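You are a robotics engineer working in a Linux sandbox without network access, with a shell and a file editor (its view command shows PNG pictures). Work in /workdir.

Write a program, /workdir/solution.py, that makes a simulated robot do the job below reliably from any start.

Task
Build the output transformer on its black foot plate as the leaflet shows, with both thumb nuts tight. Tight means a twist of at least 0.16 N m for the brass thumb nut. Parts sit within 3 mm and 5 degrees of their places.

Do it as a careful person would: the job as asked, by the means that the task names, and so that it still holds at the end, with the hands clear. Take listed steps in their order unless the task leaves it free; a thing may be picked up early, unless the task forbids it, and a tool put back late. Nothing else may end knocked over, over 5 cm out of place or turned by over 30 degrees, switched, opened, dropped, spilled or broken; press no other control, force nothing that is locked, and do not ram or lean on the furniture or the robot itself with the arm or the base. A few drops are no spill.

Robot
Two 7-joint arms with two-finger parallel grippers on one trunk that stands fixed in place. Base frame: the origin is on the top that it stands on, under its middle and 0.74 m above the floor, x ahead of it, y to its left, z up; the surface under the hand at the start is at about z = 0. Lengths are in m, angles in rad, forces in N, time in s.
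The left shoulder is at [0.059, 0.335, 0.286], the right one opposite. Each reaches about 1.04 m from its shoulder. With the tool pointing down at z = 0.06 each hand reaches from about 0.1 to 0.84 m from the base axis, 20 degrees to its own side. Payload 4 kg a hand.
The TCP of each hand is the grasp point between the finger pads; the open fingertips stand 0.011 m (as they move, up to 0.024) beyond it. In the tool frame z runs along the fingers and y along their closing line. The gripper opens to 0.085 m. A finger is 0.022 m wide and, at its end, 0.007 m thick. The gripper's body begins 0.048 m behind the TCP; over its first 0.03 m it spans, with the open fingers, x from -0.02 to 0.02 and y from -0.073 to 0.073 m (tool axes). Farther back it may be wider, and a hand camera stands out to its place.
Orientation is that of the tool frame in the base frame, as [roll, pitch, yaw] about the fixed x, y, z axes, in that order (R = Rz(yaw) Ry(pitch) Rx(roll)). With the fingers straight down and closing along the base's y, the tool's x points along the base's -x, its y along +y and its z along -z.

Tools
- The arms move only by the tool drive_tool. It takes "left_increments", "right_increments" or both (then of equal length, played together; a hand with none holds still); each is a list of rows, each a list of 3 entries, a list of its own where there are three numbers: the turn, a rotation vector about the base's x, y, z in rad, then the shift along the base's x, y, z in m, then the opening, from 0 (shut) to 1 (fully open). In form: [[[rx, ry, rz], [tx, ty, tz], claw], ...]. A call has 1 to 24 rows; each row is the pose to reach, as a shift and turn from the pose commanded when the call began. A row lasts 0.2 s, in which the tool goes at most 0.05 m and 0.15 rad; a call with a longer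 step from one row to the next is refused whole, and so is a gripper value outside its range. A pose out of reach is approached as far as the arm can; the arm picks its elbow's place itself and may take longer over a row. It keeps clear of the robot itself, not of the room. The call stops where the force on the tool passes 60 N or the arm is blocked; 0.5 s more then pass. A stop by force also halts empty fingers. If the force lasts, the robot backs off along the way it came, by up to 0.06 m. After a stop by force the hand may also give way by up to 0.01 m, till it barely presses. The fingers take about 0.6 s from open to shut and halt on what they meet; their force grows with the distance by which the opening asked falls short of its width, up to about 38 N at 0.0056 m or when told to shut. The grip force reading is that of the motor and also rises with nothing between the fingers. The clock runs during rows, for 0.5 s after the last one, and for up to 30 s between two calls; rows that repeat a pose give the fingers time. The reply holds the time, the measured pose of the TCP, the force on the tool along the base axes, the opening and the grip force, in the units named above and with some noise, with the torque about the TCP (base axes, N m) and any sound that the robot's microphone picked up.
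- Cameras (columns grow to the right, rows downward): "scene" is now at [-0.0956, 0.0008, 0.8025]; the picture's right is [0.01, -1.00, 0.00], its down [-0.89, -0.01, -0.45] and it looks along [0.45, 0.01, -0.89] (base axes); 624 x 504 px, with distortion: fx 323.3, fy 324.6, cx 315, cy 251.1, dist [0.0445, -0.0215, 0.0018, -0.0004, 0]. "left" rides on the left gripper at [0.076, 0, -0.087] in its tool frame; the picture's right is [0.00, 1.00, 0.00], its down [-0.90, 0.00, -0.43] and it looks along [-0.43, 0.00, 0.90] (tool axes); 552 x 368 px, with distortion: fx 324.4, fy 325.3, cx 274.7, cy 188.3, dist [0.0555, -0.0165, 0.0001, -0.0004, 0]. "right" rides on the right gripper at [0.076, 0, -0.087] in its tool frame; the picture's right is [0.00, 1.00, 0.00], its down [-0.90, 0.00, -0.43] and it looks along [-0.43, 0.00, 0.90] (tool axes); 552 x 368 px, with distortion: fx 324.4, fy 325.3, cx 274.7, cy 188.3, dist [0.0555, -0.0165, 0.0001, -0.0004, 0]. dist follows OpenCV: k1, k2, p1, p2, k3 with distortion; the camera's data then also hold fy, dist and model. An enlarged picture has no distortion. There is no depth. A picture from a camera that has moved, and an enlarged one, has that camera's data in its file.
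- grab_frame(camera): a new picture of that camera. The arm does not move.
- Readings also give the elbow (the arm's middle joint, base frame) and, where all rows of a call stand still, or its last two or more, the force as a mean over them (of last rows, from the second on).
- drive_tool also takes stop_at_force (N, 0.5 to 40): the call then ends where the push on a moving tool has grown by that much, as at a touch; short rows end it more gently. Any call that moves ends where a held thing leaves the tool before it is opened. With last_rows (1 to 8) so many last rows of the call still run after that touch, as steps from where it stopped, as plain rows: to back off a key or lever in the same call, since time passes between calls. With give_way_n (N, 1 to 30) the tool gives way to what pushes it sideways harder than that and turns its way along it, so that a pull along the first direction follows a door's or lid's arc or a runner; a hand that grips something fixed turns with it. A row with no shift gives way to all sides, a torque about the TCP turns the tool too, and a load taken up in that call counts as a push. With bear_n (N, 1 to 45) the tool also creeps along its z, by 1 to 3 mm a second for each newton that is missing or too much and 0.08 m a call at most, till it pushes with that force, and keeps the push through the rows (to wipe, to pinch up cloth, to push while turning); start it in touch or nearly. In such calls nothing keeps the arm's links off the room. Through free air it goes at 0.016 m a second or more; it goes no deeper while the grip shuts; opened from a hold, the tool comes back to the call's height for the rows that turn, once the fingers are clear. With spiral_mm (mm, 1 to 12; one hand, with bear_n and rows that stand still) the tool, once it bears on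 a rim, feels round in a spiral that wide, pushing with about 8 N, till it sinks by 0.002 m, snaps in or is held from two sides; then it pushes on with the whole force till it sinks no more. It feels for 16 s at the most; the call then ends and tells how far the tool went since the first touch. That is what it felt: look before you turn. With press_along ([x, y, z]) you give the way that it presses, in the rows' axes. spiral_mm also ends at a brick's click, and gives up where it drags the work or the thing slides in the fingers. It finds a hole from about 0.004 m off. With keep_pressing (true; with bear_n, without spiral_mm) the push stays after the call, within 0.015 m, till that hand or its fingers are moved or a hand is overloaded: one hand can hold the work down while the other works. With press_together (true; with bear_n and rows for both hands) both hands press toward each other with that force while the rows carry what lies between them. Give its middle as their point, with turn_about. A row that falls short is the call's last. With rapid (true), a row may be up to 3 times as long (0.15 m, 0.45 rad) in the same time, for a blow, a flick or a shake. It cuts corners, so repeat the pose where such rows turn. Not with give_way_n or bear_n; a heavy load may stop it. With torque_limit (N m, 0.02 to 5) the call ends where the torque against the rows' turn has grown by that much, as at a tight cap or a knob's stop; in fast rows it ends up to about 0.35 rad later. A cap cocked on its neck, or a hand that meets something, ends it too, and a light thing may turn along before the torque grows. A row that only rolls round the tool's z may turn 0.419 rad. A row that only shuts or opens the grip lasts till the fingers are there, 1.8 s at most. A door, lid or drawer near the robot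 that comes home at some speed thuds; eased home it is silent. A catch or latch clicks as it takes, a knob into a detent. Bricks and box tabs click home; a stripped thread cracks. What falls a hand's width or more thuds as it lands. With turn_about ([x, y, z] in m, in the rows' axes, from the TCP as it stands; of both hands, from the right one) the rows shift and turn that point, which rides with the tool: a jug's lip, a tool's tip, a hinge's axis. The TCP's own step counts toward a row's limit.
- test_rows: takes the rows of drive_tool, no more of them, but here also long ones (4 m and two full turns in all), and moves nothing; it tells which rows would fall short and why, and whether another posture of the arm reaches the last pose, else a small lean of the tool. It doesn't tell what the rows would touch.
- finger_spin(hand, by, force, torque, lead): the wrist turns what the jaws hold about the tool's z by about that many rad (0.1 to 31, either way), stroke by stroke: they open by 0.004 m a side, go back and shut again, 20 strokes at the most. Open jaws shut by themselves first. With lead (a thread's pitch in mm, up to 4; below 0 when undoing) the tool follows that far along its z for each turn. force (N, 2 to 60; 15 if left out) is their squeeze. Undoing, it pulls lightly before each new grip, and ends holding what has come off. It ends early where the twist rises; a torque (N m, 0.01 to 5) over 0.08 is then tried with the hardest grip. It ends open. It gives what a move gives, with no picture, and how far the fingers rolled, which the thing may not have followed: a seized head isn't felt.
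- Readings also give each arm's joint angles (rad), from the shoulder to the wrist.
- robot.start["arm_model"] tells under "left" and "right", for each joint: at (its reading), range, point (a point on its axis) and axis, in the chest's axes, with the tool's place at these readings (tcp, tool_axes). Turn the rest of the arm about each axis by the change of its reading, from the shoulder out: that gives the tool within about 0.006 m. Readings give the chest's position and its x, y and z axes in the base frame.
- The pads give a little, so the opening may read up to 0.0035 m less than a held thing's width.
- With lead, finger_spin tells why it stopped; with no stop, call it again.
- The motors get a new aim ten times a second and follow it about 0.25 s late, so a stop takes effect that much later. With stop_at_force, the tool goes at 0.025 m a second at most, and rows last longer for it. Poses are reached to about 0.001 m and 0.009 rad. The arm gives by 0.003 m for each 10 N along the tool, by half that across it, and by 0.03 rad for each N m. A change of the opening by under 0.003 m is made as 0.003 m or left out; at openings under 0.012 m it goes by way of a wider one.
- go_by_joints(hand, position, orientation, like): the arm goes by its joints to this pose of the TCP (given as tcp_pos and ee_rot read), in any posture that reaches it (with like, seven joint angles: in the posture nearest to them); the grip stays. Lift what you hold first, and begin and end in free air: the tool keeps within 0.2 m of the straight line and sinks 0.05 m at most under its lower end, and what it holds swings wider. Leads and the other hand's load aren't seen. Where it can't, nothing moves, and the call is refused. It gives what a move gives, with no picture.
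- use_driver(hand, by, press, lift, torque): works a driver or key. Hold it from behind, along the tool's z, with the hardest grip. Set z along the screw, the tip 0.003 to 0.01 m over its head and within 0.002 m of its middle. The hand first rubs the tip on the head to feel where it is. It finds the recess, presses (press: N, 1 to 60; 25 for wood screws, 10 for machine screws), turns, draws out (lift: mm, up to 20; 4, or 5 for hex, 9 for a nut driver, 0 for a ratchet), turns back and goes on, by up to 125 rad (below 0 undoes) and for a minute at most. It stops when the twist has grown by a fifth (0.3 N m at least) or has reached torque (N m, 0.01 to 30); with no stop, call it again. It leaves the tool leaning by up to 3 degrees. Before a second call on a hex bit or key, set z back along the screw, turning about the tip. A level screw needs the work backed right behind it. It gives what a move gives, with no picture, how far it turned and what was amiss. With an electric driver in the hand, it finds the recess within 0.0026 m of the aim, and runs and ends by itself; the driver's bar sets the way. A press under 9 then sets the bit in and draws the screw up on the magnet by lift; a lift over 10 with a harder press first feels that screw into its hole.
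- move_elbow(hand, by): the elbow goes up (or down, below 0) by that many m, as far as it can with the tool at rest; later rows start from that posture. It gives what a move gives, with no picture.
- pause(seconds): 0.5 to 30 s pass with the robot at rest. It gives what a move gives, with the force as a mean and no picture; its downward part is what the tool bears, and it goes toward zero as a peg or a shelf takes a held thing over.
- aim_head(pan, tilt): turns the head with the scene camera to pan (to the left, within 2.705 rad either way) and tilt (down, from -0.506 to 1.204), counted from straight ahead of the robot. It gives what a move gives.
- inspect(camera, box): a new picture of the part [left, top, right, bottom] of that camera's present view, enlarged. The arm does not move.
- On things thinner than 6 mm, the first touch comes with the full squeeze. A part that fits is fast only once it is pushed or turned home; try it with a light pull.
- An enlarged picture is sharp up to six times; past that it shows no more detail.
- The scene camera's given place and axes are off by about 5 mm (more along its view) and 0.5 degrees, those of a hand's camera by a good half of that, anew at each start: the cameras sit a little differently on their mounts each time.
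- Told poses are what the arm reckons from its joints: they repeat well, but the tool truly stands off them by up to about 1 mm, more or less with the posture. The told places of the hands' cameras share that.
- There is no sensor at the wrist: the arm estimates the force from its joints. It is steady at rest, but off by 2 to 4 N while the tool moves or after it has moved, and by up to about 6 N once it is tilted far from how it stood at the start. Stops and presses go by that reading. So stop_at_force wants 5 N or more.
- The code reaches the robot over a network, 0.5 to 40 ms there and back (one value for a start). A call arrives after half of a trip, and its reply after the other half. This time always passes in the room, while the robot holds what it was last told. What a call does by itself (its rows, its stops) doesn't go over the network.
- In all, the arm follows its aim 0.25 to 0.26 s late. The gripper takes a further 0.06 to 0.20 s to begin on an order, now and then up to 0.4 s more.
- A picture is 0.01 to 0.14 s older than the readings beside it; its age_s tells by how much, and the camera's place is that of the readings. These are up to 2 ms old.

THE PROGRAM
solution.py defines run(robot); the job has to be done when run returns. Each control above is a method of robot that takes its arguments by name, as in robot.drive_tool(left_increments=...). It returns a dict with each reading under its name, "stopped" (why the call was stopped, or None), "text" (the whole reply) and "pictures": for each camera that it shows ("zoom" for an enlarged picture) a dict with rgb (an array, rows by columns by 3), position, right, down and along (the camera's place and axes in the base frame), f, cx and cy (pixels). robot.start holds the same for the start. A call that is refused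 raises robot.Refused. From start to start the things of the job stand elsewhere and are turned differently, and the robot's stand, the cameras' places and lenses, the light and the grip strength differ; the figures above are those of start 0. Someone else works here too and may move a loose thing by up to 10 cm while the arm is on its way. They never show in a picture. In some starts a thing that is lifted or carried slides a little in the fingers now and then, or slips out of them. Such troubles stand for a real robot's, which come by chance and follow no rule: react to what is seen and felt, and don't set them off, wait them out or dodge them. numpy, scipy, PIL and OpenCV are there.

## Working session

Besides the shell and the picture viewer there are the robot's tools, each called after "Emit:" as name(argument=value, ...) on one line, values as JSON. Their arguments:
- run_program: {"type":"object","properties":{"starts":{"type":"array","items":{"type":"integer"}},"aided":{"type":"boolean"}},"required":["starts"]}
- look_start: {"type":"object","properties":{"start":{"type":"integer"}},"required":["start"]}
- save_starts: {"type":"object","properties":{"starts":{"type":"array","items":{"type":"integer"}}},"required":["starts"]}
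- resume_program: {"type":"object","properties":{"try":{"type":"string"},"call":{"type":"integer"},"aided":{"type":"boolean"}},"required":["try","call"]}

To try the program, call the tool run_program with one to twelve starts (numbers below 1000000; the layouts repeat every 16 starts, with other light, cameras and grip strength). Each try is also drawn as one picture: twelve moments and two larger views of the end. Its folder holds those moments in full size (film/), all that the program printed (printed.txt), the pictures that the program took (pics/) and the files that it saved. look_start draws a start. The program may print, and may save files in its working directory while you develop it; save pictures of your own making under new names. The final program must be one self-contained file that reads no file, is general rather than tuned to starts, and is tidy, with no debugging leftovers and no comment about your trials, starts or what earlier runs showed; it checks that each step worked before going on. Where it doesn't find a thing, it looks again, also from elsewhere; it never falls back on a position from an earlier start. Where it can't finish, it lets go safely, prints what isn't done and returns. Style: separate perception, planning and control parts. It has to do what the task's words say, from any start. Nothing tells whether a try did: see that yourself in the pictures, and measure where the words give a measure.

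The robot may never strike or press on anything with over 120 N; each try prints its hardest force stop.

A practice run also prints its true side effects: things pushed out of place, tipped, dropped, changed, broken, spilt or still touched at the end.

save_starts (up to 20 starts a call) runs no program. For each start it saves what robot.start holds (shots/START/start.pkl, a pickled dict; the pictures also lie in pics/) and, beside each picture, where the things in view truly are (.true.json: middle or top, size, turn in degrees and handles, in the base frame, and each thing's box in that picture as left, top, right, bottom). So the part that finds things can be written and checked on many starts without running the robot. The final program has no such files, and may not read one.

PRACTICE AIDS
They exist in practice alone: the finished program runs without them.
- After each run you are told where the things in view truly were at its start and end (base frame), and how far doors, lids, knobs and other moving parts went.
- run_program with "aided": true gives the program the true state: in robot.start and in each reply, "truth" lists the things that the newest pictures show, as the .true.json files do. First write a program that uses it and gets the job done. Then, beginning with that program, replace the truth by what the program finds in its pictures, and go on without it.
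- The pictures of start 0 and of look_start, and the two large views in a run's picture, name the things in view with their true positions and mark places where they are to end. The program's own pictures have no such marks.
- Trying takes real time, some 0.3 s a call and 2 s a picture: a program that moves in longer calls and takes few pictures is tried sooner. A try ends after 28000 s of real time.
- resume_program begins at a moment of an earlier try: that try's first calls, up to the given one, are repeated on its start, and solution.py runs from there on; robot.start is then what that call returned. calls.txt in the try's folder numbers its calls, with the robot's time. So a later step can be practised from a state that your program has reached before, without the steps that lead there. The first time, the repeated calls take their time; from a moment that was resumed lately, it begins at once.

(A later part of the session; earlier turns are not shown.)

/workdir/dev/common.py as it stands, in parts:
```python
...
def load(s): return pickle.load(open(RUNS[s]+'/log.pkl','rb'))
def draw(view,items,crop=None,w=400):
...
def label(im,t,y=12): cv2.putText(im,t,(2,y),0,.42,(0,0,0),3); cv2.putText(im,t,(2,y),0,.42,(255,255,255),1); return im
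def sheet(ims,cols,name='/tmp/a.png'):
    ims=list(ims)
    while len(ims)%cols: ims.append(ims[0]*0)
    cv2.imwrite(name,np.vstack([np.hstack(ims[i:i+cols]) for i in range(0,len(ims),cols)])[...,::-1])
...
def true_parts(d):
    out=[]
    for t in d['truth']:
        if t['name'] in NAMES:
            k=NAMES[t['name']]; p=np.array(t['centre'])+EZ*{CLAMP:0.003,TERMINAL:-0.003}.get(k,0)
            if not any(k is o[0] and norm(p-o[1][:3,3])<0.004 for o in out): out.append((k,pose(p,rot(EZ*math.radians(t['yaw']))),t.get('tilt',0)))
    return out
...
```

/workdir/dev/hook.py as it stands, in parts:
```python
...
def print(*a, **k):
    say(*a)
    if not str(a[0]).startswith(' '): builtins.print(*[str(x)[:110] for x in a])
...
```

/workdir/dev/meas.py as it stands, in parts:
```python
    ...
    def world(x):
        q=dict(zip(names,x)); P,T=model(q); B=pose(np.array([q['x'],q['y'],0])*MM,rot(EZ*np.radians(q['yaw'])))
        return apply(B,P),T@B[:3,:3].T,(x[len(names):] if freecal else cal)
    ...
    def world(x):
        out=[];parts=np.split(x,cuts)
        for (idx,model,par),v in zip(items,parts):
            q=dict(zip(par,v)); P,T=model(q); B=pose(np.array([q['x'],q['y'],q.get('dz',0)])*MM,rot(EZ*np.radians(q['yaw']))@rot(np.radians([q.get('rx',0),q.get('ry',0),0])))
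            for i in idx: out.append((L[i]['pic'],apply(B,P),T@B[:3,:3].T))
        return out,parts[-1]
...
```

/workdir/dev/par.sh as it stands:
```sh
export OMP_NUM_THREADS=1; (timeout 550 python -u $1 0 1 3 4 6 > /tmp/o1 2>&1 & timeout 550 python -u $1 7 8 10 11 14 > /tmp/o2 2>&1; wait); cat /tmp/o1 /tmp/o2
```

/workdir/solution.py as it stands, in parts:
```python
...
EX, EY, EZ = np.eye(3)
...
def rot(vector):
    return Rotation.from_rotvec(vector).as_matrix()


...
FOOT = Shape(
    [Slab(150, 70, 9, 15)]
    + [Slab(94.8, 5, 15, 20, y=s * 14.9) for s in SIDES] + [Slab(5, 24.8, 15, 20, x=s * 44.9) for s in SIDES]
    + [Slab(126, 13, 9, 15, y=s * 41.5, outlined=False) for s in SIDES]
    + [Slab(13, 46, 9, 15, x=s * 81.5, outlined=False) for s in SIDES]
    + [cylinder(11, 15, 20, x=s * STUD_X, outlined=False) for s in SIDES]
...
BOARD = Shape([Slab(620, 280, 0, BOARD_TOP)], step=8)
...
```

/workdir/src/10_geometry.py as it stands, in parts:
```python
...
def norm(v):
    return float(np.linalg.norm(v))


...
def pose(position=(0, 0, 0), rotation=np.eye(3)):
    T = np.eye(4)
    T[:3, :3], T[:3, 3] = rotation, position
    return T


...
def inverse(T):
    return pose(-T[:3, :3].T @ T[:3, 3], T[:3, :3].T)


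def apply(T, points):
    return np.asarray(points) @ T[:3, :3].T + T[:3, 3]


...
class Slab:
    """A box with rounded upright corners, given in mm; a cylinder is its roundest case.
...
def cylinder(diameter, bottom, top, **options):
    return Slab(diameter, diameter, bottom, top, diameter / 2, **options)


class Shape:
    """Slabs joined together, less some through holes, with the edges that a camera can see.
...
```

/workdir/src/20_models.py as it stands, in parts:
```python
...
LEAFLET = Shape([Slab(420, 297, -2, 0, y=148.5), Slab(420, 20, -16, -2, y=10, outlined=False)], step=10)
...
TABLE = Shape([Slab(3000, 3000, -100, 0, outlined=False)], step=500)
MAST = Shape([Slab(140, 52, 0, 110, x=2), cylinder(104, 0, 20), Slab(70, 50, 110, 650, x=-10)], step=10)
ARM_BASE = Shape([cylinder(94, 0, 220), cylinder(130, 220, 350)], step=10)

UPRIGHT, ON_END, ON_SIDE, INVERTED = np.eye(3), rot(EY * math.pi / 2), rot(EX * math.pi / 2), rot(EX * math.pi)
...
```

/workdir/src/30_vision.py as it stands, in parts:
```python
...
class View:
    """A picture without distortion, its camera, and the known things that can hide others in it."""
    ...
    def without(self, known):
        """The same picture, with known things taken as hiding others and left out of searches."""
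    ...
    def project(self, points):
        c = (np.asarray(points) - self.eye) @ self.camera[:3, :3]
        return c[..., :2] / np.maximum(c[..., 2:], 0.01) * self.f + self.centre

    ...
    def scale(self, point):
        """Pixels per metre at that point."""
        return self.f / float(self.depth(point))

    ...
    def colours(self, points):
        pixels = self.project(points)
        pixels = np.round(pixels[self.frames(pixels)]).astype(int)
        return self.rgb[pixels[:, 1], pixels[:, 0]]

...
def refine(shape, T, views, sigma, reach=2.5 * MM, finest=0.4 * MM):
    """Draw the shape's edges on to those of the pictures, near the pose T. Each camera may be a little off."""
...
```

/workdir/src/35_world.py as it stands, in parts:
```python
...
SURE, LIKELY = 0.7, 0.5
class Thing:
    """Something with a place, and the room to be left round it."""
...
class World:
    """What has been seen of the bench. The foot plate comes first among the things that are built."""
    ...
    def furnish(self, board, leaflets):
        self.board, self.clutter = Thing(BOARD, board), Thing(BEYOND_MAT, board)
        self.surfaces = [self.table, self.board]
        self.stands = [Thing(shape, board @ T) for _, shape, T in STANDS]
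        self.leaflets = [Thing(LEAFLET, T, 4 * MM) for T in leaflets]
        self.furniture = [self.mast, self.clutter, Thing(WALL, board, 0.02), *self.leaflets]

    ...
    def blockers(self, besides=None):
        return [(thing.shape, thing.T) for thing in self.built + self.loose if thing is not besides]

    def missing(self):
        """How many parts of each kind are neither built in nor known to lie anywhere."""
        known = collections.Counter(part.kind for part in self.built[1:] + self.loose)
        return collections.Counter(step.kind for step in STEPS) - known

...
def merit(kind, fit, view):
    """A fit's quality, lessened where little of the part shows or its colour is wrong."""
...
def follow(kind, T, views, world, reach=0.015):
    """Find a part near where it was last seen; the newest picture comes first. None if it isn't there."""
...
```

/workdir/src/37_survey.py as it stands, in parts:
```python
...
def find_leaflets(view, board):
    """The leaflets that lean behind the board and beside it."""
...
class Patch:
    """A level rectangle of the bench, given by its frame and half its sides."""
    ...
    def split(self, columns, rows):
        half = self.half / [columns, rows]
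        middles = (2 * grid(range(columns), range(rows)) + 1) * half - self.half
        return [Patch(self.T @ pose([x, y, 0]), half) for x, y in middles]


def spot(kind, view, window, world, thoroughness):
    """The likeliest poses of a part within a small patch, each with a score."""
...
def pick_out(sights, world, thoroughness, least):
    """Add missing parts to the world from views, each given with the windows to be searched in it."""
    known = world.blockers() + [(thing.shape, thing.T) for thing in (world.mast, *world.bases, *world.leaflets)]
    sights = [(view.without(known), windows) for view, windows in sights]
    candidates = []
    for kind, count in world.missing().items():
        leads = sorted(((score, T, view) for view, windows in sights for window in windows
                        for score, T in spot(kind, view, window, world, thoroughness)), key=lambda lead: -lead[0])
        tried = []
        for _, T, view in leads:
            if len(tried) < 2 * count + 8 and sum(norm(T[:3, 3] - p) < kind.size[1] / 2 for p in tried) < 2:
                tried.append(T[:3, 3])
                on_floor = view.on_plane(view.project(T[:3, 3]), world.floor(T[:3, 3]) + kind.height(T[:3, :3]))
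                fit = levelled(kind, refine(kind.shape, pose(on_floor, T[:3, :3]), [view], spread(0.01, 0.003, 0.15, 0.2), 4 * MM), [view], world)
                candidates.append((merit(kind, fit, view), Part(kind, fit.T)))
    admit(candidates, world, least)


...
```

```bash
cd /workdir && cat src/60_builder.py dev/aided.py
```

```text
# ======================================================================================
# Control: building the transformer
# ======================================================================================

ATTEMPTS = 8
HOVER = 2.5 * MM
INCH = 2.5 * MM
TOUCH = 7  # N
ON_FOOT = spread(2 * MM, 1.5 * MM, 0.003, 0.01)


class Builder:
    def __init__(self, robot):
        self.link = Link(robot)
        self.arms = [Arm(self.link, side) for side in ("left", "right")]
        self.world = World()
        self.planner = Planner(self.world, self.arms)

    # ---- getting about

    def rise(self, arm):
        high = aloft(arm.tool, arm.opening, arm.load)
        if high[2, 3] > arm.tool[2, 3] + 2 * MM:
            arm.move(high)

    def park(self, arm):
        if not arm.parked:
            self.rise(arm)
            joints = np.r_[arm.parking[:6], np.clip(arm.joints[6], -2.8, 2.8)]
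            if arm.tool[2, 3] < 0.3:
                raised = self.planner.raised(arm, arm.joints, 0.32 - arm.tool[2, 3], 0.1)
                if raised is not None and not self.planner.sweep_clear(arm, arm.joints, joints):
                    arm.swing_to(raised)
            arm.swing_to(joints)
            arm.parked = True

    def travel(self, arm, tool):
        """Take the tool to a pose at travelling height, with the other arm out of the way."""
        self.park(self.arms[1 - self.arms.index(arm)])
        self.rise(arm)
        path = self.planner.route(arm, tool)
        if path is None:
            raise Setback("there is no clear way")
        for joints in path[:-1]:
            arm.swing_to(joints)
        arm.swing_to(path[-1], tool)

    def approach(self, arm, tool):
        """Take the tool to a pose: straight if that is near, else by way of the travelling height."""
        step = difference(tool, arm.tool)
        if norm(step[:3]) > 0.16 or norm(step[3:]) > 0.12 or not self.planner.line_clear(
                pose(arm.tool[:3, 3], tool[:3, :3]), tool, arm.opening, load=arm.load):
            self.travel(arm, aloft(tool, arm.opening, arm.load))
        if norm(difference(tool, arm.tool)[:3]) > 2.5 * MM:
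            arm.move(tool)

    def look_at(self, arm, shape, T, margin, besides=None):
        load = [(arm.load.shape, arm.tool @ arm.load.T)] if arm.load else []
        return arm.look(apply(T, shape.corners), margin, self.world.blockers(besides) + load)

    # ---- getting ready

    def calibrate_camera(self, arm):
        """Look at the foot plate from several sides to learn how the hand's camera truly sits."""
        foot, sightings = self.world.foot, []
        middle = apply(foot.T, EZ * 0.05)
        outward = math.atan2(*(middle - arm.chain.shoulder)[1::-1])
        for yaw, lean, distance in ((1.1, 0, 0.3), (2.0, 0.25, 0.26), (3.1, -0.2, 0.28), (4.2, 0.1, 0.25), (5.1, -0.1, 0.3)):
            tool = self.planner.vantage(arm, middle, distance, outward + yaw + np.array([0, -0.3, 0.3]), lean)
            if tool is not None:
                self.travel(arm, tool)
                view = self.look_at(arm, FOOT, foot.T, 0.008, foot)
                guesses = [nudged(foot.T, np.r_[EZ * z, EZ * a]) for z in (-0.006, 0, 0.006) for a in (-0.02, 0, 0.02)]
                fit = locate(FOOT, guesses, [view], spread(0.02, 0.02, 0.02, 0.05), 0.02, keep=3, finest=0.5 * MM)
                if fit is not None and fit.quality > LIKELY:
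                    sightings.append((view, fit))
        if len(sightings) < 3:
            raise Setback(f"the {arm.side} camera doesn't make out the foot plate")
        arm.correction, T = calibrate(sightings)
        for view, _ in sightings:
            view.camera = view.told @ arm.correction
        arm.correction, foot.T = calibrate([(view, refine(FOOT, T, [view], spread(0.02, 0.02, 0.02, 0.05), 1.5 * MM, 0.5 * MM))
                                            for view, _ in sightings])

    # ---- taking a part

    def choose_grip(self, part, seat, shunned):
        """A grip for building the part in, or else one for laying it down where that can be had."""
        planner, kind = self.planner, part.kind
        grip = planner.plan(part, [seat], kind.lean, shunned)
        grip = grip or planner.plan(part, planner.resting_places(part), STEEPEST, shunned)
        if grip is None:
            raise Setback(f"there is no way to grip the {kind.name}")
        return grip

    def sight(self, arm, part, earlier=()):
        """Look at a loose part and correct its pose; returns the views that show it where it is now."""
        view = self.look_at(arm, part.shape, part.T, 0.012 if earlier else 0.02, part)
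        fit = follow(part.kind, part.T, [view], self.world)
        if fit is None:
            self.world.loose.remove(part)
            raise Setback(f"the {part.kind.name} is no longer where it was")
        both = follow(part.kind, fit.T, [view, *earlier], self.world, 0.004) if earlier else None
        if both is not None and both.quality > fit.quality - 0.15:
            part.T = both.T
            return [view, *earlier]
        part.T = fit.T
        return [view]

    def take(self, part, seat, shunned):
        """Close in on a part, looking at it on the way, and lift it; returns the arm that holds it."""
        views, arm = [], None
        for _ in range(6):
            grip, planned = self.choose_grip(part, seat, shunned), part.T
            views, arm = views if grip.arm is arm else [], grip.arm
            ready = backed_off(grip.tool, READY)
            if not views:
                self.travel(arm, self.aside(arm, aloft(ready, grip.opening)))
                arm.set_jaws(FULL_OPENING)
                views = self.sight(arm, part)
                continue
            if not self.planner.hand_clear(ready, arm.opening):
                arm.set_jaws(grip.opening)
            self.approach(arm, ready)
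            views = self.sight(arm, part, views[:2])
            tool = part.T @ inverse(planned) @ grip.tool
            if len(views) > 1 and norm(difference(part.T, planned) * [1, 1, 1, 0.04, 0.04, 0.04]) < 4 * MM \
                    and self.planner.hand_clear(tool, grip.opening, part, extra=-0.5 * MM) \
                    and self.planner.hand_clear(shifted(tool, EZ * 0.4 * MM), grip.width, part, extra=-0.5 * MM):
                break
        else:
            raise Setback(f"the {part.kind.name} can't be pinned down")
        try:
            self.grasp(arm, part, tool, grip)
        except Setback:
            shunned.append(grip)
            raise
        return arm

    def aside(self, arm, tool):
        """A clear pose a little to the side of this one, for a view from another angle."""
        for distance in (0.045, -0.045, 0.02, -0.02):
            beside = shifted(tool, unit(tool[:3, 1] * [1, 1, 0]) * distance)
            if self.planner.posture(arm, beside) is not None and self.planner.hand_clear(beside, FULL_OPENING, extra=0.01):
                return beside
        return tool

    def grasp(self, arm, part, tool, grip):
        arm.claw = grip.opening / FULL_OPENING
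        arm.move(backed_off(tool, 0.03), 0.08)
        touched = arm.glide(tool, 0.025, stop_at_force=TOUCH + 2)
        if touched and norm(difference(tool, arm.tool)[:3]) > 2 * MM:
            arm.glide(backed_off(tool, READY))
            raise Setback(f"the fingers met something over the {part.kind.name}")
        arm.set_jaws(0)
        if not -4 * MM < arm.opening - grip.width < 2 * MM:
            arm.set_jaws(grip.opening)
            arm.glide(backed_off(tool, READY))
            raise Setback(f"the jaws didn't close on the {part.kind.name}")
        self.world.loose.remove(part)
        part.T = inverse(arm.tool) @ part.T
        part.T[1, 3] = 0
        arm.load, arm.grip_width = part, grip.width
        arm.move(shifted(arm.tool, EZ * 0.02), 0.05)
        self.rise(arm)
        self.check_load(arm)

    def check_load(self, arm):
        """Measure how the held part sits in the hand."""
        part = arm.load
        if arm.opening < arm.grip_width - 5 * MM:
            raise Setback(f"the {part.kind.name} has slipped out")
        view = arm.look(apply(arm.tool @ part.T, part.shape.corners), 0.008, self.world.blockers())
        fit = find_in_hand(part.kind, part.T, [view.relative_to(arm.tool)])
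        if fit.quality < 0.35:
            raise Setback(f"the {part.kind.name} isn't seen in the hand")
        part.T = part.kind.nearest(fit.T, part.T)
        return view

    # ---- putting a part down

    def let_go(self, arm):
        part, arm.load = arm.load, None
        part.T = arm.tool @ part.T
        arm.set_jaws(arm.grip_width + RELEASE)
        arm.move(shifted(arm.tool, EZ * 0.02), 0.05)
        self.rise(arm)
        return part

    def lay_down(self, arm):
        """Put the held part on a free spot, as near to upright as the grip allows."""
        part = arm.load
        lying = Part(part.kind, arm.tool @ part.T)
        placing = self.planner.placing(arm, arm.joints, lying, part.T, arm.grip_width,
                                       self.planner.resting_places(lying), STEEPEST)
        if placing is None:
            raise Setback(f"there is no place to lay the {part.kind.name} down")
        self.approach(arm, shifted(placing.T, EZ * 0.02) @ inverse(part.T))
        self.check_load(arm)
        arm.move(shifted(placing.T, EZ * (placing.drop + 0.006)) @ inverse(part.T), 0.05)
        arm.glide(shifted(placing.T, EZ * (placing.drop - 0.5 * MM)) @ inverse(part.T), 0.01, stop_at_force=TOUCH)
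        self.world.loose.append(self.let_go(arm))
        part.T = placing.T

    def reference(self, step):
        """The thing by which a step's part is aimed, and the part's seat relative to it."""
        if step.kind in (WASHER, RED_COIL, YELLOW_COIL):
            return self.world.built[1], inverse(STEPS[0].seat) @ step.seat
        return self.world.foot, step.seat

    def landmarks(self, step):
        """Groups of points to look at when aiming, in the foot plate's frame."""
        if step.kind in (SPACER, NUT):
            return [step.seat[:3, 3] * EX + grid([0.0], [0.0], np.array([STUD_TOP - 20, STUD_TOP]) * MM)]
        if step.kind in (CLAMP, TERMINAL):
            return [grid([s * STUD_X], [0], [STUD_TOP - 20, STUD_TOP]) * MM for s in SIDES]
        return [grid([-58, 58], [-25, 25], [15, 20]) * MM if step.kind is CORE else
                grid([-58, 58], [-15, 15], [60, STUD_TOP]) * MM if step.kind is BAR else
                grid([-42, 42], [-12, 12], [50, 71]) * MM]

    def view_landmarks(self, arm, step, tool, besides):
        """Views of the place where a part goes, from either side of the tool's last line of approach."""
        views = []
        for k, points in enumerate(self.landmarks(step)):
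            points = apply(self.world.foot.T, points)
            for side in SIDES[::1 - 2 * k]:
                sight = tool[:3, :3] @ unit([-0.22, 0.24 * side, 1])
                eye = apply(tool, arm.mount[:3, 3])
                middle = points.mean(axis=0)
                self.approach(arm, shifted(tool, middle + sight * (eye[2] - middle[2]) / sight[2] - eye))
                load = [(arm.load.shape, arm.tool @ arm.load.T)] if arm.load else []
                views.append(arm.look(points, 0.012, self.world.blockers(besides) + load))
        return views

    def build_in(self, arm, step):
        """Aim the held part at its place, slide it home and let go; False if the grip doesn't allow that."""
        part, world = arm.load, self.world
        reference, seat = self.reference(step)
        placing = self.planner.placing(arm, arm.joints, part, part.T, arm.grip_width, [reference.T @ seat], part.kind.lean)
        if placing is None:
            return False
        seat = inverse(reference.T) @ placing.T
        high = aloft(placing.T @ inverse(part.T), arm.opening, part)
        fit = refine(reference.shape, reference.T, self.view_landmarks(arm, step, high, reference), ON_FOOT)
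        if fit.quality < 0.3:
            raise Setback(f"the place for the {part.kind.name} isn't seen")
        reference.T = fit.T
        self.check_load(arm)
        entry = shifted(reference.T @ seat, EZ * (step.travel + HOVER))
        arm.move(aloft(entry @ inverse(part.T), arm.opening, part))
        arm.move(shifted(entry, EZ * 3 * INCH) @ inverse(part.T))
        holds = []
        for k, gain in ((2, 1.0), (1, 0.8), (0, 0.6)):
            self.check_load(arm)
            holds = [T for T in holds if norm(difference(T, part.T)[:3]) < 0.7 * MM] + [part.T]
            part.T = nudged(part.T, np.mean([difference(T, part.T) for T in holds], axis=0))
            step_down = difference(shifted(entry, EZ * k * INCH) @ inverse(part.T), arm.tool)
            arm.drive([step_down * [gain, gain, 1, gain, gain, gain]])
            print("   aim error", difference(shifted(entry, EZ * k * INCH), arm.tool @ part.T) * 1000)
        if step.kind is NUT:
            self.screw_on(arm, reference.T @ seat)
        else:
            home = shifted(reference.T @ seat, EZ * (placing.drop or -0.3 * MM)) @ inverse(part.T)
            arm.glide(shifted(entry, -EZ * min(HOVER + 0.006, entry[2, 3] - (home @ part.T)[2, 3])) @ inverse(part.T), 0.008, stop_at_force=TOUCH)
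            if arm.tool[2, 3] - home[2, 3] > 0.5 * MM:
                arm.glide(home, 0.02, stop_at_force=TOUCH)
            if arm.tool[2, 3] - home[2, 3] > 1.5 * MM:
                raise Setback(f"the {part.kind.name} doesn't go home")
        self.let_go(arm)
        part.T = reference.T @ seat
        part.margin = 0.0
        world.built.append(part)
        arm.set_jaws(FULL_OPENING)
        fit = refine(part.shape, part.T, self.view_landmarks(arm, step, arm.tool, part)[:2], spread(2 * MM, 2 * MM, 0.02, 0.03))
        print("   seated", part.kind.name, round(fit.quality, 2), difference(fit.T, part.T) * 1000)
        if step.kind is CORE:
            part.T = fit.T
        return True

    def screw_on(self, arm, seat):
        arm.glide(shifted(seat, EZ * 0.002) @ inverse(arm.load.T), 0.005, stop_at_force=5)
        for _ in range(4):
            print("   nut height", (arm.tool @ arm.load.T)[2, 3] - seat[2, 3])
            reply = self.link.call("finger_spin", hand=arm.side, by=25, force=20, torque=0.25, lead=1.0)
            print(reply["text"][:600])
            if reply["stopped"]:
                break

    # ---- the whole job

    def do_step(self, step):
        shunned = []
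        for _ in range(ATTEMPTS):
            reference, seat = self.reference(step)
            part = self.find(step.kind)
            arm = self.take(part, reference.T @ seat, shunned)
            if self.build_in(arm, step):
                return
            self.lay_down(arm)

    def find(self, kind):
        return min((p for p in self.world.loose if p.kind is kind), key=lambda p: norm(p.T[:3, 3] - self.world.foot.T[:3, 3]))

    def unfold(self):
        for arm in self.arms:
            arm.move(shifted(arm.tool, [-0.04, 0, max(0.0, 0.38 - arm.tool[2, 3])]))
        for arm in self.arms:
            self.park(arm)
VERBOSE = False
NAMES = {'brass thumb nut': NUT, 'brown terminal board': TERMINAL, 'ceramic spacer': SPACER, 'core bar': BAR, 'insulating washer': WASHER,
         'red coil': RED_COIL, 'yellow coil': YELLOW_COIL, 'steel clamp': CLAMP, 'three-legged core': CORE}
def truth_survey(b):
    b.link.call('aim_head', pan=0.1, tilt=1.15); b.link.call('grab_frame', camera='scene')
    T = list(DEV['truth'].values()); w = b.world
    c = [t['centre'] for t in T if t['name'] == 'steel clamp'][0]; B = np.array([c[0] - 0.075, c[1] - 0.09, 0]); R = rot(EZ * -math.pi / 2)
    w.board = Thing(BOARD, pose(B, R)); w.surfaces.append(w.board)
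    w.foot = Thing(FOOT, pose(B + [-0.06, 0, 0], R)); w.built.append(w.foot)
    w.furniture.append(Thing(WALL, pose(B + [0, -0.66, 0], rot(EZ * math.pi)), 0.02))
    for t in T:
        if t['name'] in NAMES:
            k = NAMES[t['name']]; p = np.array(t['centre']) + EZ * {CLAMP: 0.003, TERMINAL: -0.003}.get(k, 0)
            w.loose.append(Part(k, pose(p, rot(EZ * math.radians(t['yaw'])))))
            if k in (WASHER, CLAMP, TERMINAL):
                w.stands.append(Thing(Shape([Slab(k.size[0] * 800, k.size[1] * 1000 - 12, 0, 23)]), pose(p * [1, 1, 0], R)))
        if t['name'] == 'transformer leaflet':
            Rz = rot(EZ * math.radians(t['yaw']))
            w.furniture.append(Thing(LEAFLET, pose(np.array(t['centre']) * [1, 1, 0] - Rz[:, 1] * 0.0965, Rz @ rot(EX * 1.03)), 0.008))
    say([p.kind.name for p in w.loose])
def run(robot):
    b = Builder(robot); DEV['link'] = b.link
    try:
        b.unfold(); truth_survey(b)
        for arm in b.arms:
            b.calibrate_camera(arm); say('cal', difference(arm.correction, np.eye(4)) * 1e3, b.world.foot.T[:3, 3] * 1e3)
        for i, step in enumerate(STEPS):
            if i == 12:
                for arm in b.arms: b.park(arm)
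                wide = View(b.link.call('grab_frame', camera='scene')['pictures']['scene'])
                pics = [b.link.enlarge('scene', wide, apply(b.world.board.T, np.array([p])), 0.09) for p in ([-0.09, 0.075, 0.02], [0.09, 0.075, 0.02], [0.262, 0, 0.02], [0, 0, 0])]
                pickle.dump(dict(pics=pics, B=b.world.board.T, foot=b.world.foot.T), open('stands.pkl', 'wb'))
            say('STEP', i, step.kind.name, DEV['calls']); save_state(b, i); b.do_step(step)
    except Exception:
        say(traceback.format_exc()); print(traceback.format_exc().splitlines()[-1])
    say('real %.0f s' % (time.time() - DEV['t0']))
```

```bash
cd /workdir && cat > dev/sv.py <<'E'
exec(open('/workdir/dev/common.py').read())
def setup(s):
    d=load(s); B=pose(d['B'],rot(EZ*-np.pi/2)); L=d['log']
    v=View([l for l in L if l['tag']=='wide'][0]['pic']); fb=refine(BOARD,B,[v],BENCH,0.015,0.003); C=B@inverse(fb.T); v.camera=C@v.camera
    w=World(np.array([[.059,.335,.286],[.059,-.335,.286]])); w.furnish(B,find_leaflets(v,B)); w.foot=Thing(FOOT,B@FOOT_POCKET); w.built.append(w.foot)
    tiles=[View(l['pic']) for l in L if l['tag']=='tile']
    for x in tiles: x.camera=C@x.camera
    return d,B,v,w,tiles
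E
cat > /tmp/n.py <<'E'
exec(open('/workdir/dev/sv.py').read())
d,B,v,w,tiles=setup(int(sys.argv[1]))
known = w.blockers() + [(thing.shape, thing.T) for thing in (w.mast, *w.bases, *w.leaflets)]
ims=[]
for x in tiles:
    y=x.without(known); ims.append(cv2.resize(np.clip(x.rgb*(0.4+0.6*y.unexplained[...,None]),0,255).astype(np.uint8),(520,420)))
    print(x.size, x.scale(B[:3,3]))
sheet(ims,3)
E
python /tmp/n.py 8
```

```text
[624 503] 1175.6582743750005
[624 503] 1197.451921133273
[624 503] 1328.6496746180721
[624 503] 1370.8203810953291
[624 503] 1390.9795043467311
[624 503] 1501.3643251773804
```

View /tmp/a.png

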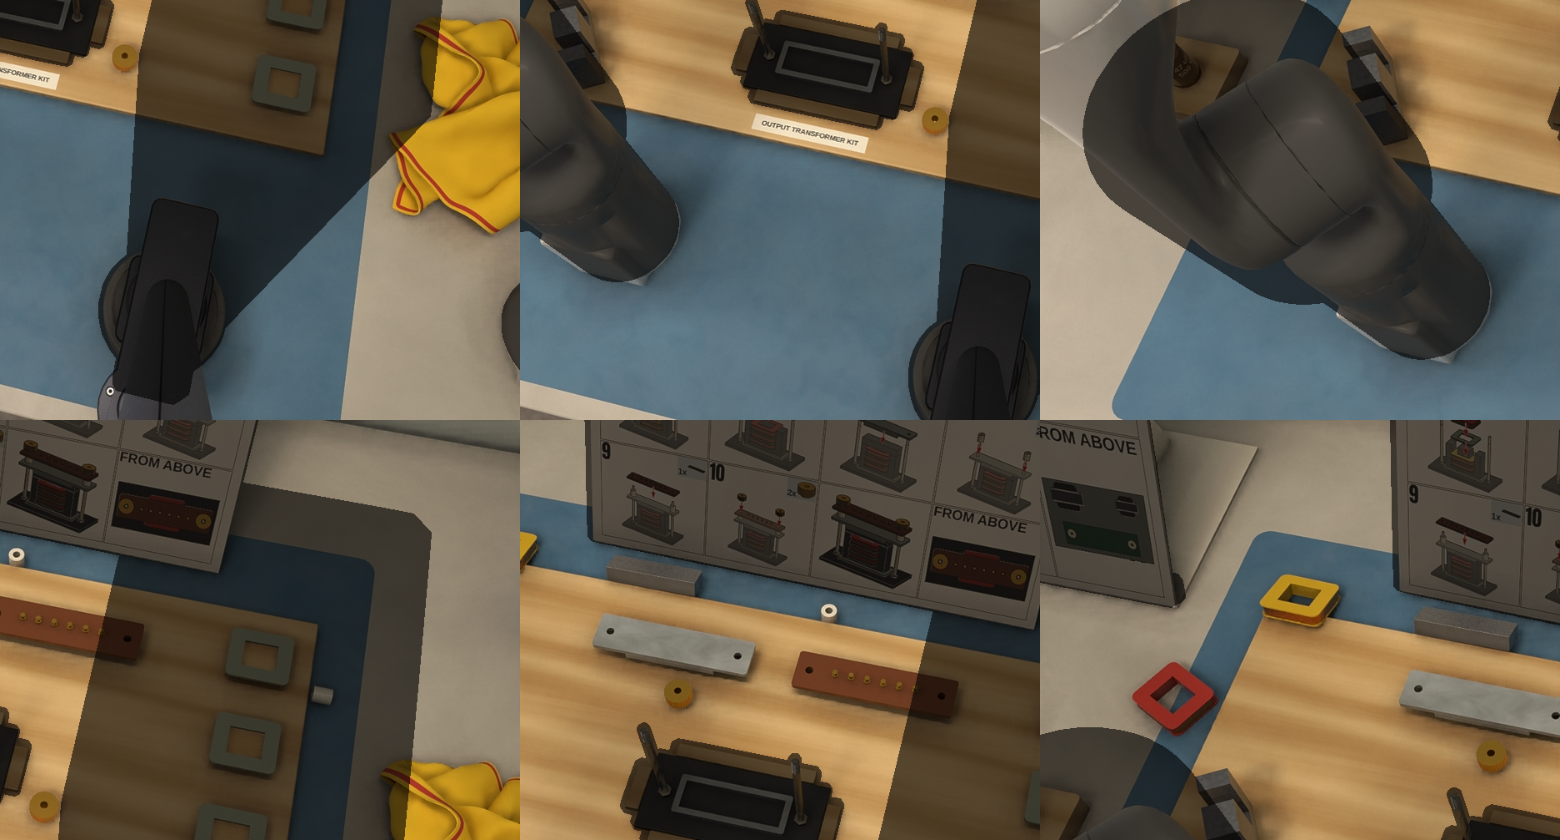

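```bash
cd /workdir && python - <<'E'
import re
p='src/20_models.py'; s=open(p).read()
s=s.replace('''MAST = Shape([Slab(140, 52, 0, 110, x=2), cylinder(104, 0, 20), Slab(70, 50, 110, 650, x=-10)], step=10)
ARM_BASE = Shape([cylinder(94, 0, 220), cylinder(130, 220, 350)], step=10)
''','''MAST_FOOT = Shape([Slab(140, 52, 0, 110, x=2), cylinder(104, 0, 20)], step=10)
MAST = Shape([*MAST_FOOT.solids, Slab(70, 50, 110, 650, x=-10)], step=10)
ARM_FOOT = Shape([cylinder(94, 0, 290)], step=10)
ARM_BASE = Shape([*ARM_FOOT.solids, cylinder(130, 220, 350)], step=10)
''')
open(p,'w').write(s)
p='src/37_survey.py'; s=open(p).read()
s=s.replace('''    known = world.blockers() + [(thing.shape, thing.T) for thing in (world.mast, *world.bases, *world.leaflets)]
''','''    known = world.blockers() + world.fixtures()
''')
open(p,'w').write(s)
p='src/35_world.py'; s=open(p).read()
s=s.replace('''    def missing(self):''','''    def fixtures(self):
        """The shapes that hide the bench from the head camera."""
        return ([(MAST_FOOT, self.mast.T)] + [(ARM_FOOT, base.T) for base in self.bases]
                + [(LEAFLET, leaflet.T) for leaflet in self.leaflets])

    def missing(self):''')
open(p,'w').write(s)
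E
cat > dev/surv.py <<'E'
exec(open('/workdir/dev/sv.py').read())
for s in [int(a) for a in sys.argv[1:]] or RUNS:
    d,B,v,w,tiles=setup(s)
    wins=Patch(B@pose([0,-.075,0]),(.42,.345)).split(9,6); sights=[(x,[]) for x in tiles]
    for win in wins:
        i=np.argmin([np.abs((x.project(win.middle)-x.size/2)/x.size).max() for x in tiles]); sights[i][1].append(win)
    out=[]
    for th in (0,1):
        t=time.time()
        if w.missing(): pick_out(sights,w,th,SURE); out.append('%d in %.0fs'%(sum(w.missing().values()),time.time()-t))
    tp=true_parts(d); print(s,out,end=' ')
    for p in w.loose:
        e=min([(norm(p.T[:3,3]-T[:3,3]),tilt) for k,T,tilt in tp if k is p.kind]+[(9,0)])
        if e[0]>0.005 or abs(math.degrees(math.acos(min(1,abs(p.T[2,2]))))-min(e[1],180-e[1]))>8: print('| OFF',p.kind.name,(p.T[:3,3]*1e3).round(),'%.0fmm'%(e[0]*1e3),'tilt %.0f/%d'%(math.degrees(math.acos(min(1,p.T[2,2]))),e[1]),end=' ')
    for k,T,tilt in tp:
        if not any(p.kind is k and norm(p.T[:3,3]-T[:3,3])<0.015 for p in w.loose): print('| miss',k.name,(T[:3,3]*1e3).round(),tilt,end=' ')
    print()
E
bash dev/par.sh dev/surv.py
```

```text
0 ['1 in 17s', '0 in 1s'] | OFF clamp [381.  34.  30.] 7mm tilt 0/0 | OFF core bar [162. -57.   8.] 7mm tilt 9/12 | OFF red coil [319. 264.   7.] 6mm tilt 14/14 
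1 ['1 in 15s', '1 in 5s'] | OFF clamp [431.  83.  30.] 7mm tilt 0/0 | OFF thumb nut [207.  68.   7.] 7mm tilt 8/47 | miss red coil [344. 349.   6.] 0 
3 ['2 in 17s', '2 in 5s'] | OFF clamp [431. 282.  31.] 7mm tilt 0/0 | miss red coil [275. 461.  15.] 0 | miss red coil [202. 448.  11.] 12 
4 ['1 in 16s', '1 in 5s'] | OFF clamp [431. 282.  30.] 7mm tilt 0/0 | OFF core [179. 436.  28.] 231mm tilt 3/0 | miss core [226. 210.  37.] 0 | miss red coil [150. 484.   6.] 0 
6 ['2 in 16s', '2 in 9s'] | OFF clamp [431. 182.  30.] 7mm tilt 0/0 | miss yellow coil [402. 422.  11.] 11 | miss terminal board [435.   5.  25.] 0 
7 ['2 in 17s', '1 in 17s'] | OFF clamp [381. 232.  31.] 8mm tilt 0/0 | OFF core [136.  68.  13.] 4mm tilt 99/90 | miss red coil [321. 499.   6.] 0 
8 ['5 in 17s', '4 in 13s'] | OFF clamp [381. 282.  31.] 7mm tilt 0/0 | miss yellow coil [459. 477.  12.] 16 | miss core bar [463. 329.  11.] 23 | miss spacer [457. 163.   8.] 0 | miss red coil [175. 519.  12.] 10 
10 ['2 in 16s', '2 in 8s'] | OFF thumb nut [ 97. -33.   8.] 3mm tilt 14/0 | OFF clamp [380. 282.  31.] 8mm tilt 0/0 | miss red coil [395. 461.  15.] 0 | miss core bar [367. 554.   7.] 0 
11 ['1 in 16s', '1 in 4s'] | OFF clamp [429.  83.  31.] 9mm tilt 0/0 | miss terminal board [435. -95.  25.] 0 
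14 ['4 in 17s', '4 in 13s'] | OFF washer [ 83. 178.   4.] 485mm tilt 2/0 | OFF clamp [431.  84.  30.] 7mm tilt 0/0 | miss red coil [412. 351.   6.] 0 | miss washer [ 360. -267.   24.] 0 | miss yellow coil [ 82. 177.   6.] 0 | miss red coil [420. 235.  15.] 0 | miss thumb nut [ 508. -199.   11.] 55 
```

```bash
cd /workdir && cat > /tmp/n.py <<'E'
exec(open('/workdir/dev/sv.py').read())
ims=[]
for s,x,y in [(1,344,349),(3,275,461),(3,202,448),(4,226,210),(6,402,422),(6,435,5),(7,321,499),(8,459,477),(8,463,329),(8,457,163),(10,395,461),(10,367,554),(11,435,-95),(14,412,351),(14,360,-267),(14,82,177),(14,420,235),(14,508,-199),(1,207,68),(1,431,83)]:
    d,B,v,w,tiles=setup(s)
    k,T,tilt=min(true_parts(d),key=lambda p:norm(p[1][:2,3]*1e3-[x,y]))
    tiles=[t.without(w.blockers()+w.fixtures()) for t in tiles]
    t=min(tiles,key=lambda t:np.abs((t.project(T[:3,3])-t.size/2)/t.size).max())
    leads=spot(k,t,Patch(pose(T[:3,3]),(.045,.055)),w,0)
    f=follow(k,T,[t],w)
    P=T if f is None else f.T
    pts=apply(P,k.shape.inside); c=np.median(t.colours(pts),axis=0)
    im=draw(t,[(k.shape,P,MAG)],2.0,300)
    label(im,'%d %s q%.2f m%.2f'%(s,k.name,-1 if f is None else f.quality,-1 if f is None else merit(k,f,t)))
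    label(im,'lead %s'%[(round(a,2),round(norm(b[:2,3]-T[:2,3])*1e3)) for a,b in leads],26); label(im,'%s %.2f %.2f'%(c.round(),np.log(c[0]/c[1]),np.log(c[1]/c[2])),40); ims.append(im)
sheet(ims,5)
E
python /tmp/n.py
```

```text
(no output)
```

View /tmp/a.png

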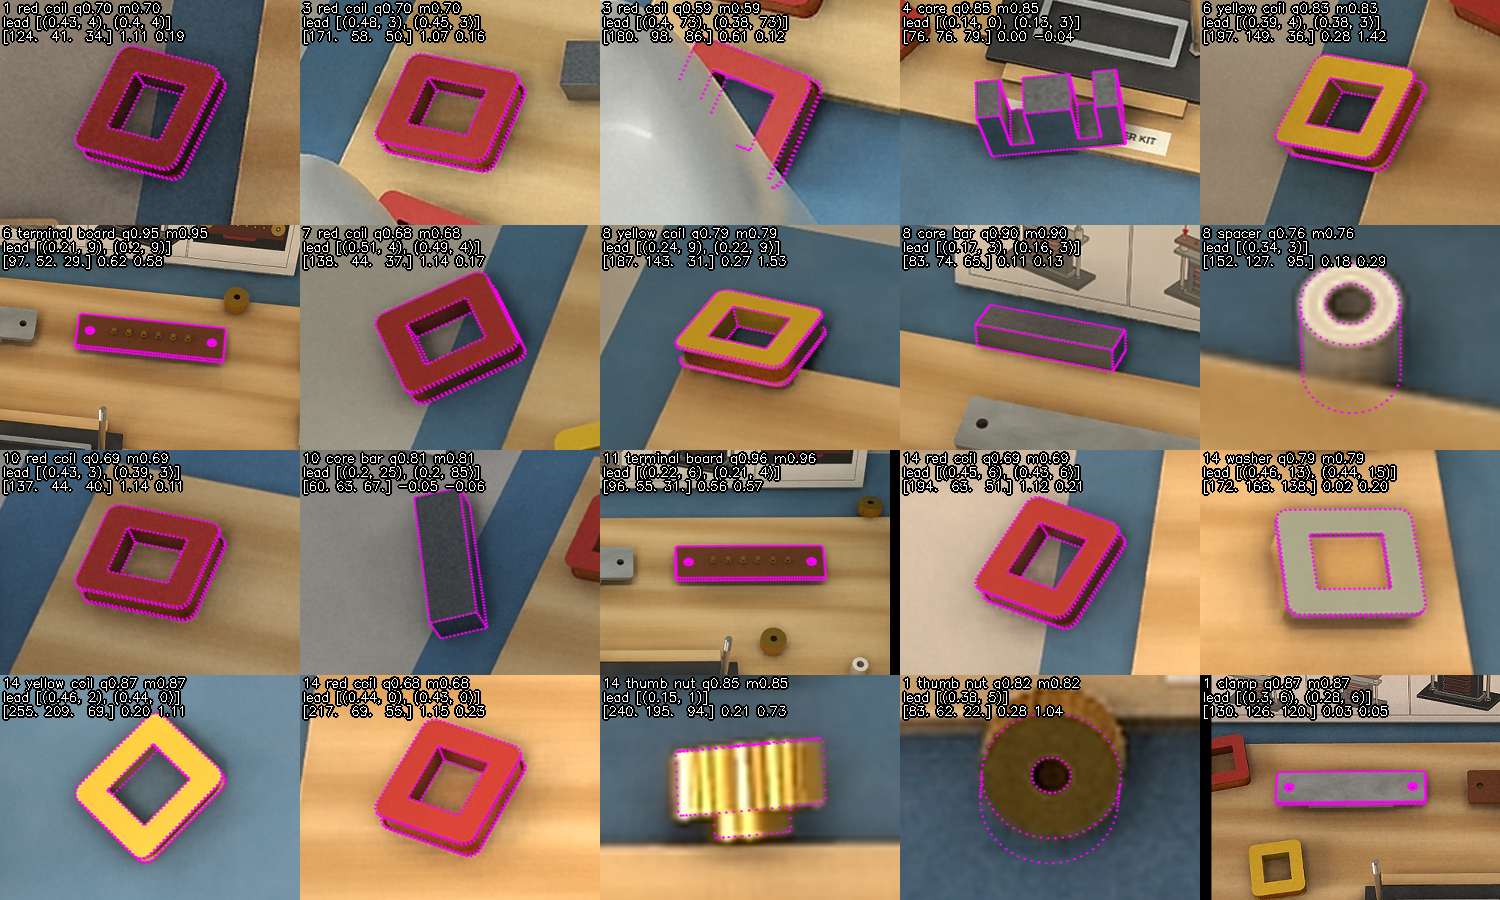

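```bash
cd /workdir && grep -E "STEP|follow|find_in_hand|seated|refine" runs/014_start2/log.txt | awk '{ if ($2=="STEP") printf "\n%s %s: ", $4,$5; else if ($2=="seated") printf "S "; else printf "%s%s ", substr($2,1,2),$4 }' | sed 's/q0//g'; echo; grep -E "seated" runs/014_start2/log.txt | cut -c1-110; cat runs/016*/log.txt | cut -c1-420 | tail -12
```

```text
re.69 re.87 re.74 re.82 re.77 re.82 re.81 re.79 re.82 re.72 
core 27: fo.89 fo.94 fo.91 fi.92 re.77 fi.89 fi.88 fi.89 fi.86 re.89 S 
washer 62: fo.92 fo.89 fo.90 fi.74 re.90 fi.78 fi.81 fi.79 fi.79 re.73 S 
red coil: fo.73 fo.74 fo.72 fi.84 re.88 fi.84 fi.83 fi.83 fi.84 re.77 S 
washer 130: fo.98 fo.88 fo.93 fi.76 re.90 fi.78 fi.76 fi.72 fi.73 re.82 S 
yellow coil: fo.72 fo.78 fo.74 fi.84 re.87 fi.83 fi.86 fi.86 fi.86 re.73 S 
washer 202: fo.97 fo.90 fo.93 fi.79 re.89 fi.78 fi.77 fi.79 fi.81 re.83 S 
red coil: fo.79 fo.84 fo.81 fi.85 re.87 fi.86 fi.83 fi.84 fi.84 re.66 S 
core bar: fo.96 fo.91 fo.95 fi.90 re.64 fi.88 fi.89 fi.93 fi.89 re.90 S 
clamp 309: fo.89 fo.91 fo.89 fi.93 re.60 fi.81 fi.85 fi.83 fi.83 re.82 S 
spacer 352: fo.91 fo.93 fo.91 fi.83 re.59 fi.86 fi.84 fi.86 fi.81 re.95 S 
spacer 388: fo.99 fo.99 fo.99 fi.91 re.59 fi.83 fi.78 fi.82 fi.78 re.97 S 
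terminal board: fo.90 fo.88 fo.88 fi.83 re.52 fi.80 fi.83 fi.83 fi.82 re.78 S 
thumb nut: fo.76 fo.77 fo.81 fi.70 re.55 fi.68 fi.64 fi.62 fi.69 re.53 S 
thumb nut: fo.85 fo.69 fo.81 fi.69 re.46 fi.70 fi.70 fi.65 fi.68 re.56 S 
  95.2    seated core 0.89 [-0.65 -0.29 -0.33 -1.31  1.48  0.02]
 138.5    seated washer 0.73 [-0.04  0.49  0.46 -4.87 -5.8   1.05]
 172.9    seated red coil 0.77 [-0.4  -0.66  1.01 -6.    6.45 -4.11]
 208.2    seated washer 0.82 [ -0.45  -0.4    1.04   0.18 -11.06   1.02]
 249.4    seated yellow coil 0.73 [ 0.4  -0.1   0.96 -7.1  -8.43  5.49]
 284.3    seated washer 0.83 [ 0.08 -0.12  0.76 -8.85 -2.36 12.82]
 318.4    seated red coil 0.66 [0.31 0.1  1.24 0.22 1.79 4.65]
 356.0    seated core bar 0.9 [  0.33   0.28  -0.84 -11.39 -16.67  -4.14]
 397.0    seated clamp 0.82 [ 0.72  0.47  0.28 -5.81  3.56  5.06]
 445.1    seated spacer 0.95 [ 0.8   0.72  0.41 -0.71 -3.42 -0.01]
 483.1    seated spacer 0.97 [-0.46  0.22  0.01  1.7  -0.13 -0.  ]
 521.3    seated terminal board 0.78 [ 0.17  0.15 -0.19  1.11  5.16 -3.1 ]
 750.5    seated thumb nut 0.53 [ -0.6    0.67  -2.41 -29.8   11.68   0.2 ]
 951.4    seated thumb nut 0.56 [ -0.71  -0.21   0.49 -12.88 -10.27   0.02]
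1081.7 SPIN 4.0 0.35 {'stopped': 'the twist at the wrist rose to the torque asked for', 'fingers rolled': 3.543, 'strokes': 5} z 0.1414 w 0.0355 [('brown te', 0.109, -91.0, 0), ('brass th', 0.116, -91.0, 0), ('brass th', 0.116, 148.0, 0)]
1110.2      [22] finger_spin l  [299.8 -62.7 141.7] F [0.5, -0.3, -2.1] w 0.0355 q3 -0.52 it turns too hard, or the strokes slip, at about 0.38 N m
1110.2 SPIN 4.0 0.45 {'stopped': 'it turns too hard, or the strokes slip, at about 0.38 N m', 'fingers rolled': 2.88, 'strokes': 4} z 0.1417 w 0.0355 [('brown te', 0.109, -91.0, 0), ('brass th', 0.116, -91.0, 0), ('brass th', 0.116, 148.0, 0)]
1138.5      [24] finger_spin l  [300.1 -62.8 142.2] F [-0.8, -0.6, -0.1] w 0.036 q3 -0.53 it turns too hard, or the strokes slip, at about 0.37 N m
1138.5 SPIN 4.0 0.6 {'stopped': 'it turns too hard, or the strokes slip, at about 0.37 N m', 'fingers rolled': 2.618, 'strokes': 4} z 0.1422 w 0.036 [('brown te', 0.109, -90.0, 0), ('brass th', 0.116, -91.0, 0), ('brass th', 0.116, 148.0, 0)]
1149.8      [26] finger_spin l  [300.  -62.9 142.1] F [-0.8, -0.8, -0.2] w 0.036 q3 -0.53 the twist at the wrist rose to the torque asked for
1149.8 SPIN -2.0 0.1 {'stopped': 'the twist at the wrist rose to the torque asked for', 'fingers rolled': 0.0, 'strokes': 2} z 0.1421 w 0.036 [('brown te', 0.109, -90.0, 0), ('brass th', 0.116, -91.0, 0), ('brass th', 0.116, 148.0, 0)]
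1161.1      [28] finger_spin l  [299.8 -63.1 142.1] F [-1.1, 2.0, -0.3] w 0.036 q3 -0.53 the twist at the wrist rose to the torque asked for
1161.1 SPIN -2.0 0.15 {'stopped': 'the twist at the wrist rose to the torque asked for', 'fingers rolled': 0.0, 'strokes': 2} z 0.1421 w 0.036 [('brown te', 0.109, -90.0, 0), ('brass th', 0.116, -91.0, 0), ('brass th', 0.116, 148.0, 0)]
1172.8      [30] finger_spin l  [299.8 -63.2 142.1] F [0.6, 1.1, 1.1] w 0.0365 q3 -0.46 the twist at the wrist rose to the torque asked for
1172.8 SPIN -2.0 0.2 {'stopped': 'the twist at the wrist rose to the torque asked for', 'fingers rolled': -0.035, 'strokes': 2} z 0.1421 w 0.0365 [('brown te', 0.109, -90.0, 0), ('brass th', 0.116, -88.0, 0), ('brass th', 0.116, 148.0, 0)]
1184.6 SPIN -2.0 0.3 {'stopped': None, 'fingers rolled': -2.007, 'strokes': 2} z 0.1425 w 0.0355 [('brown te', 0.11, -90.0, 0), ('brass th', 0.116, 23.0, 0), ('brass th', 0.116, 148.0, 0)]
```

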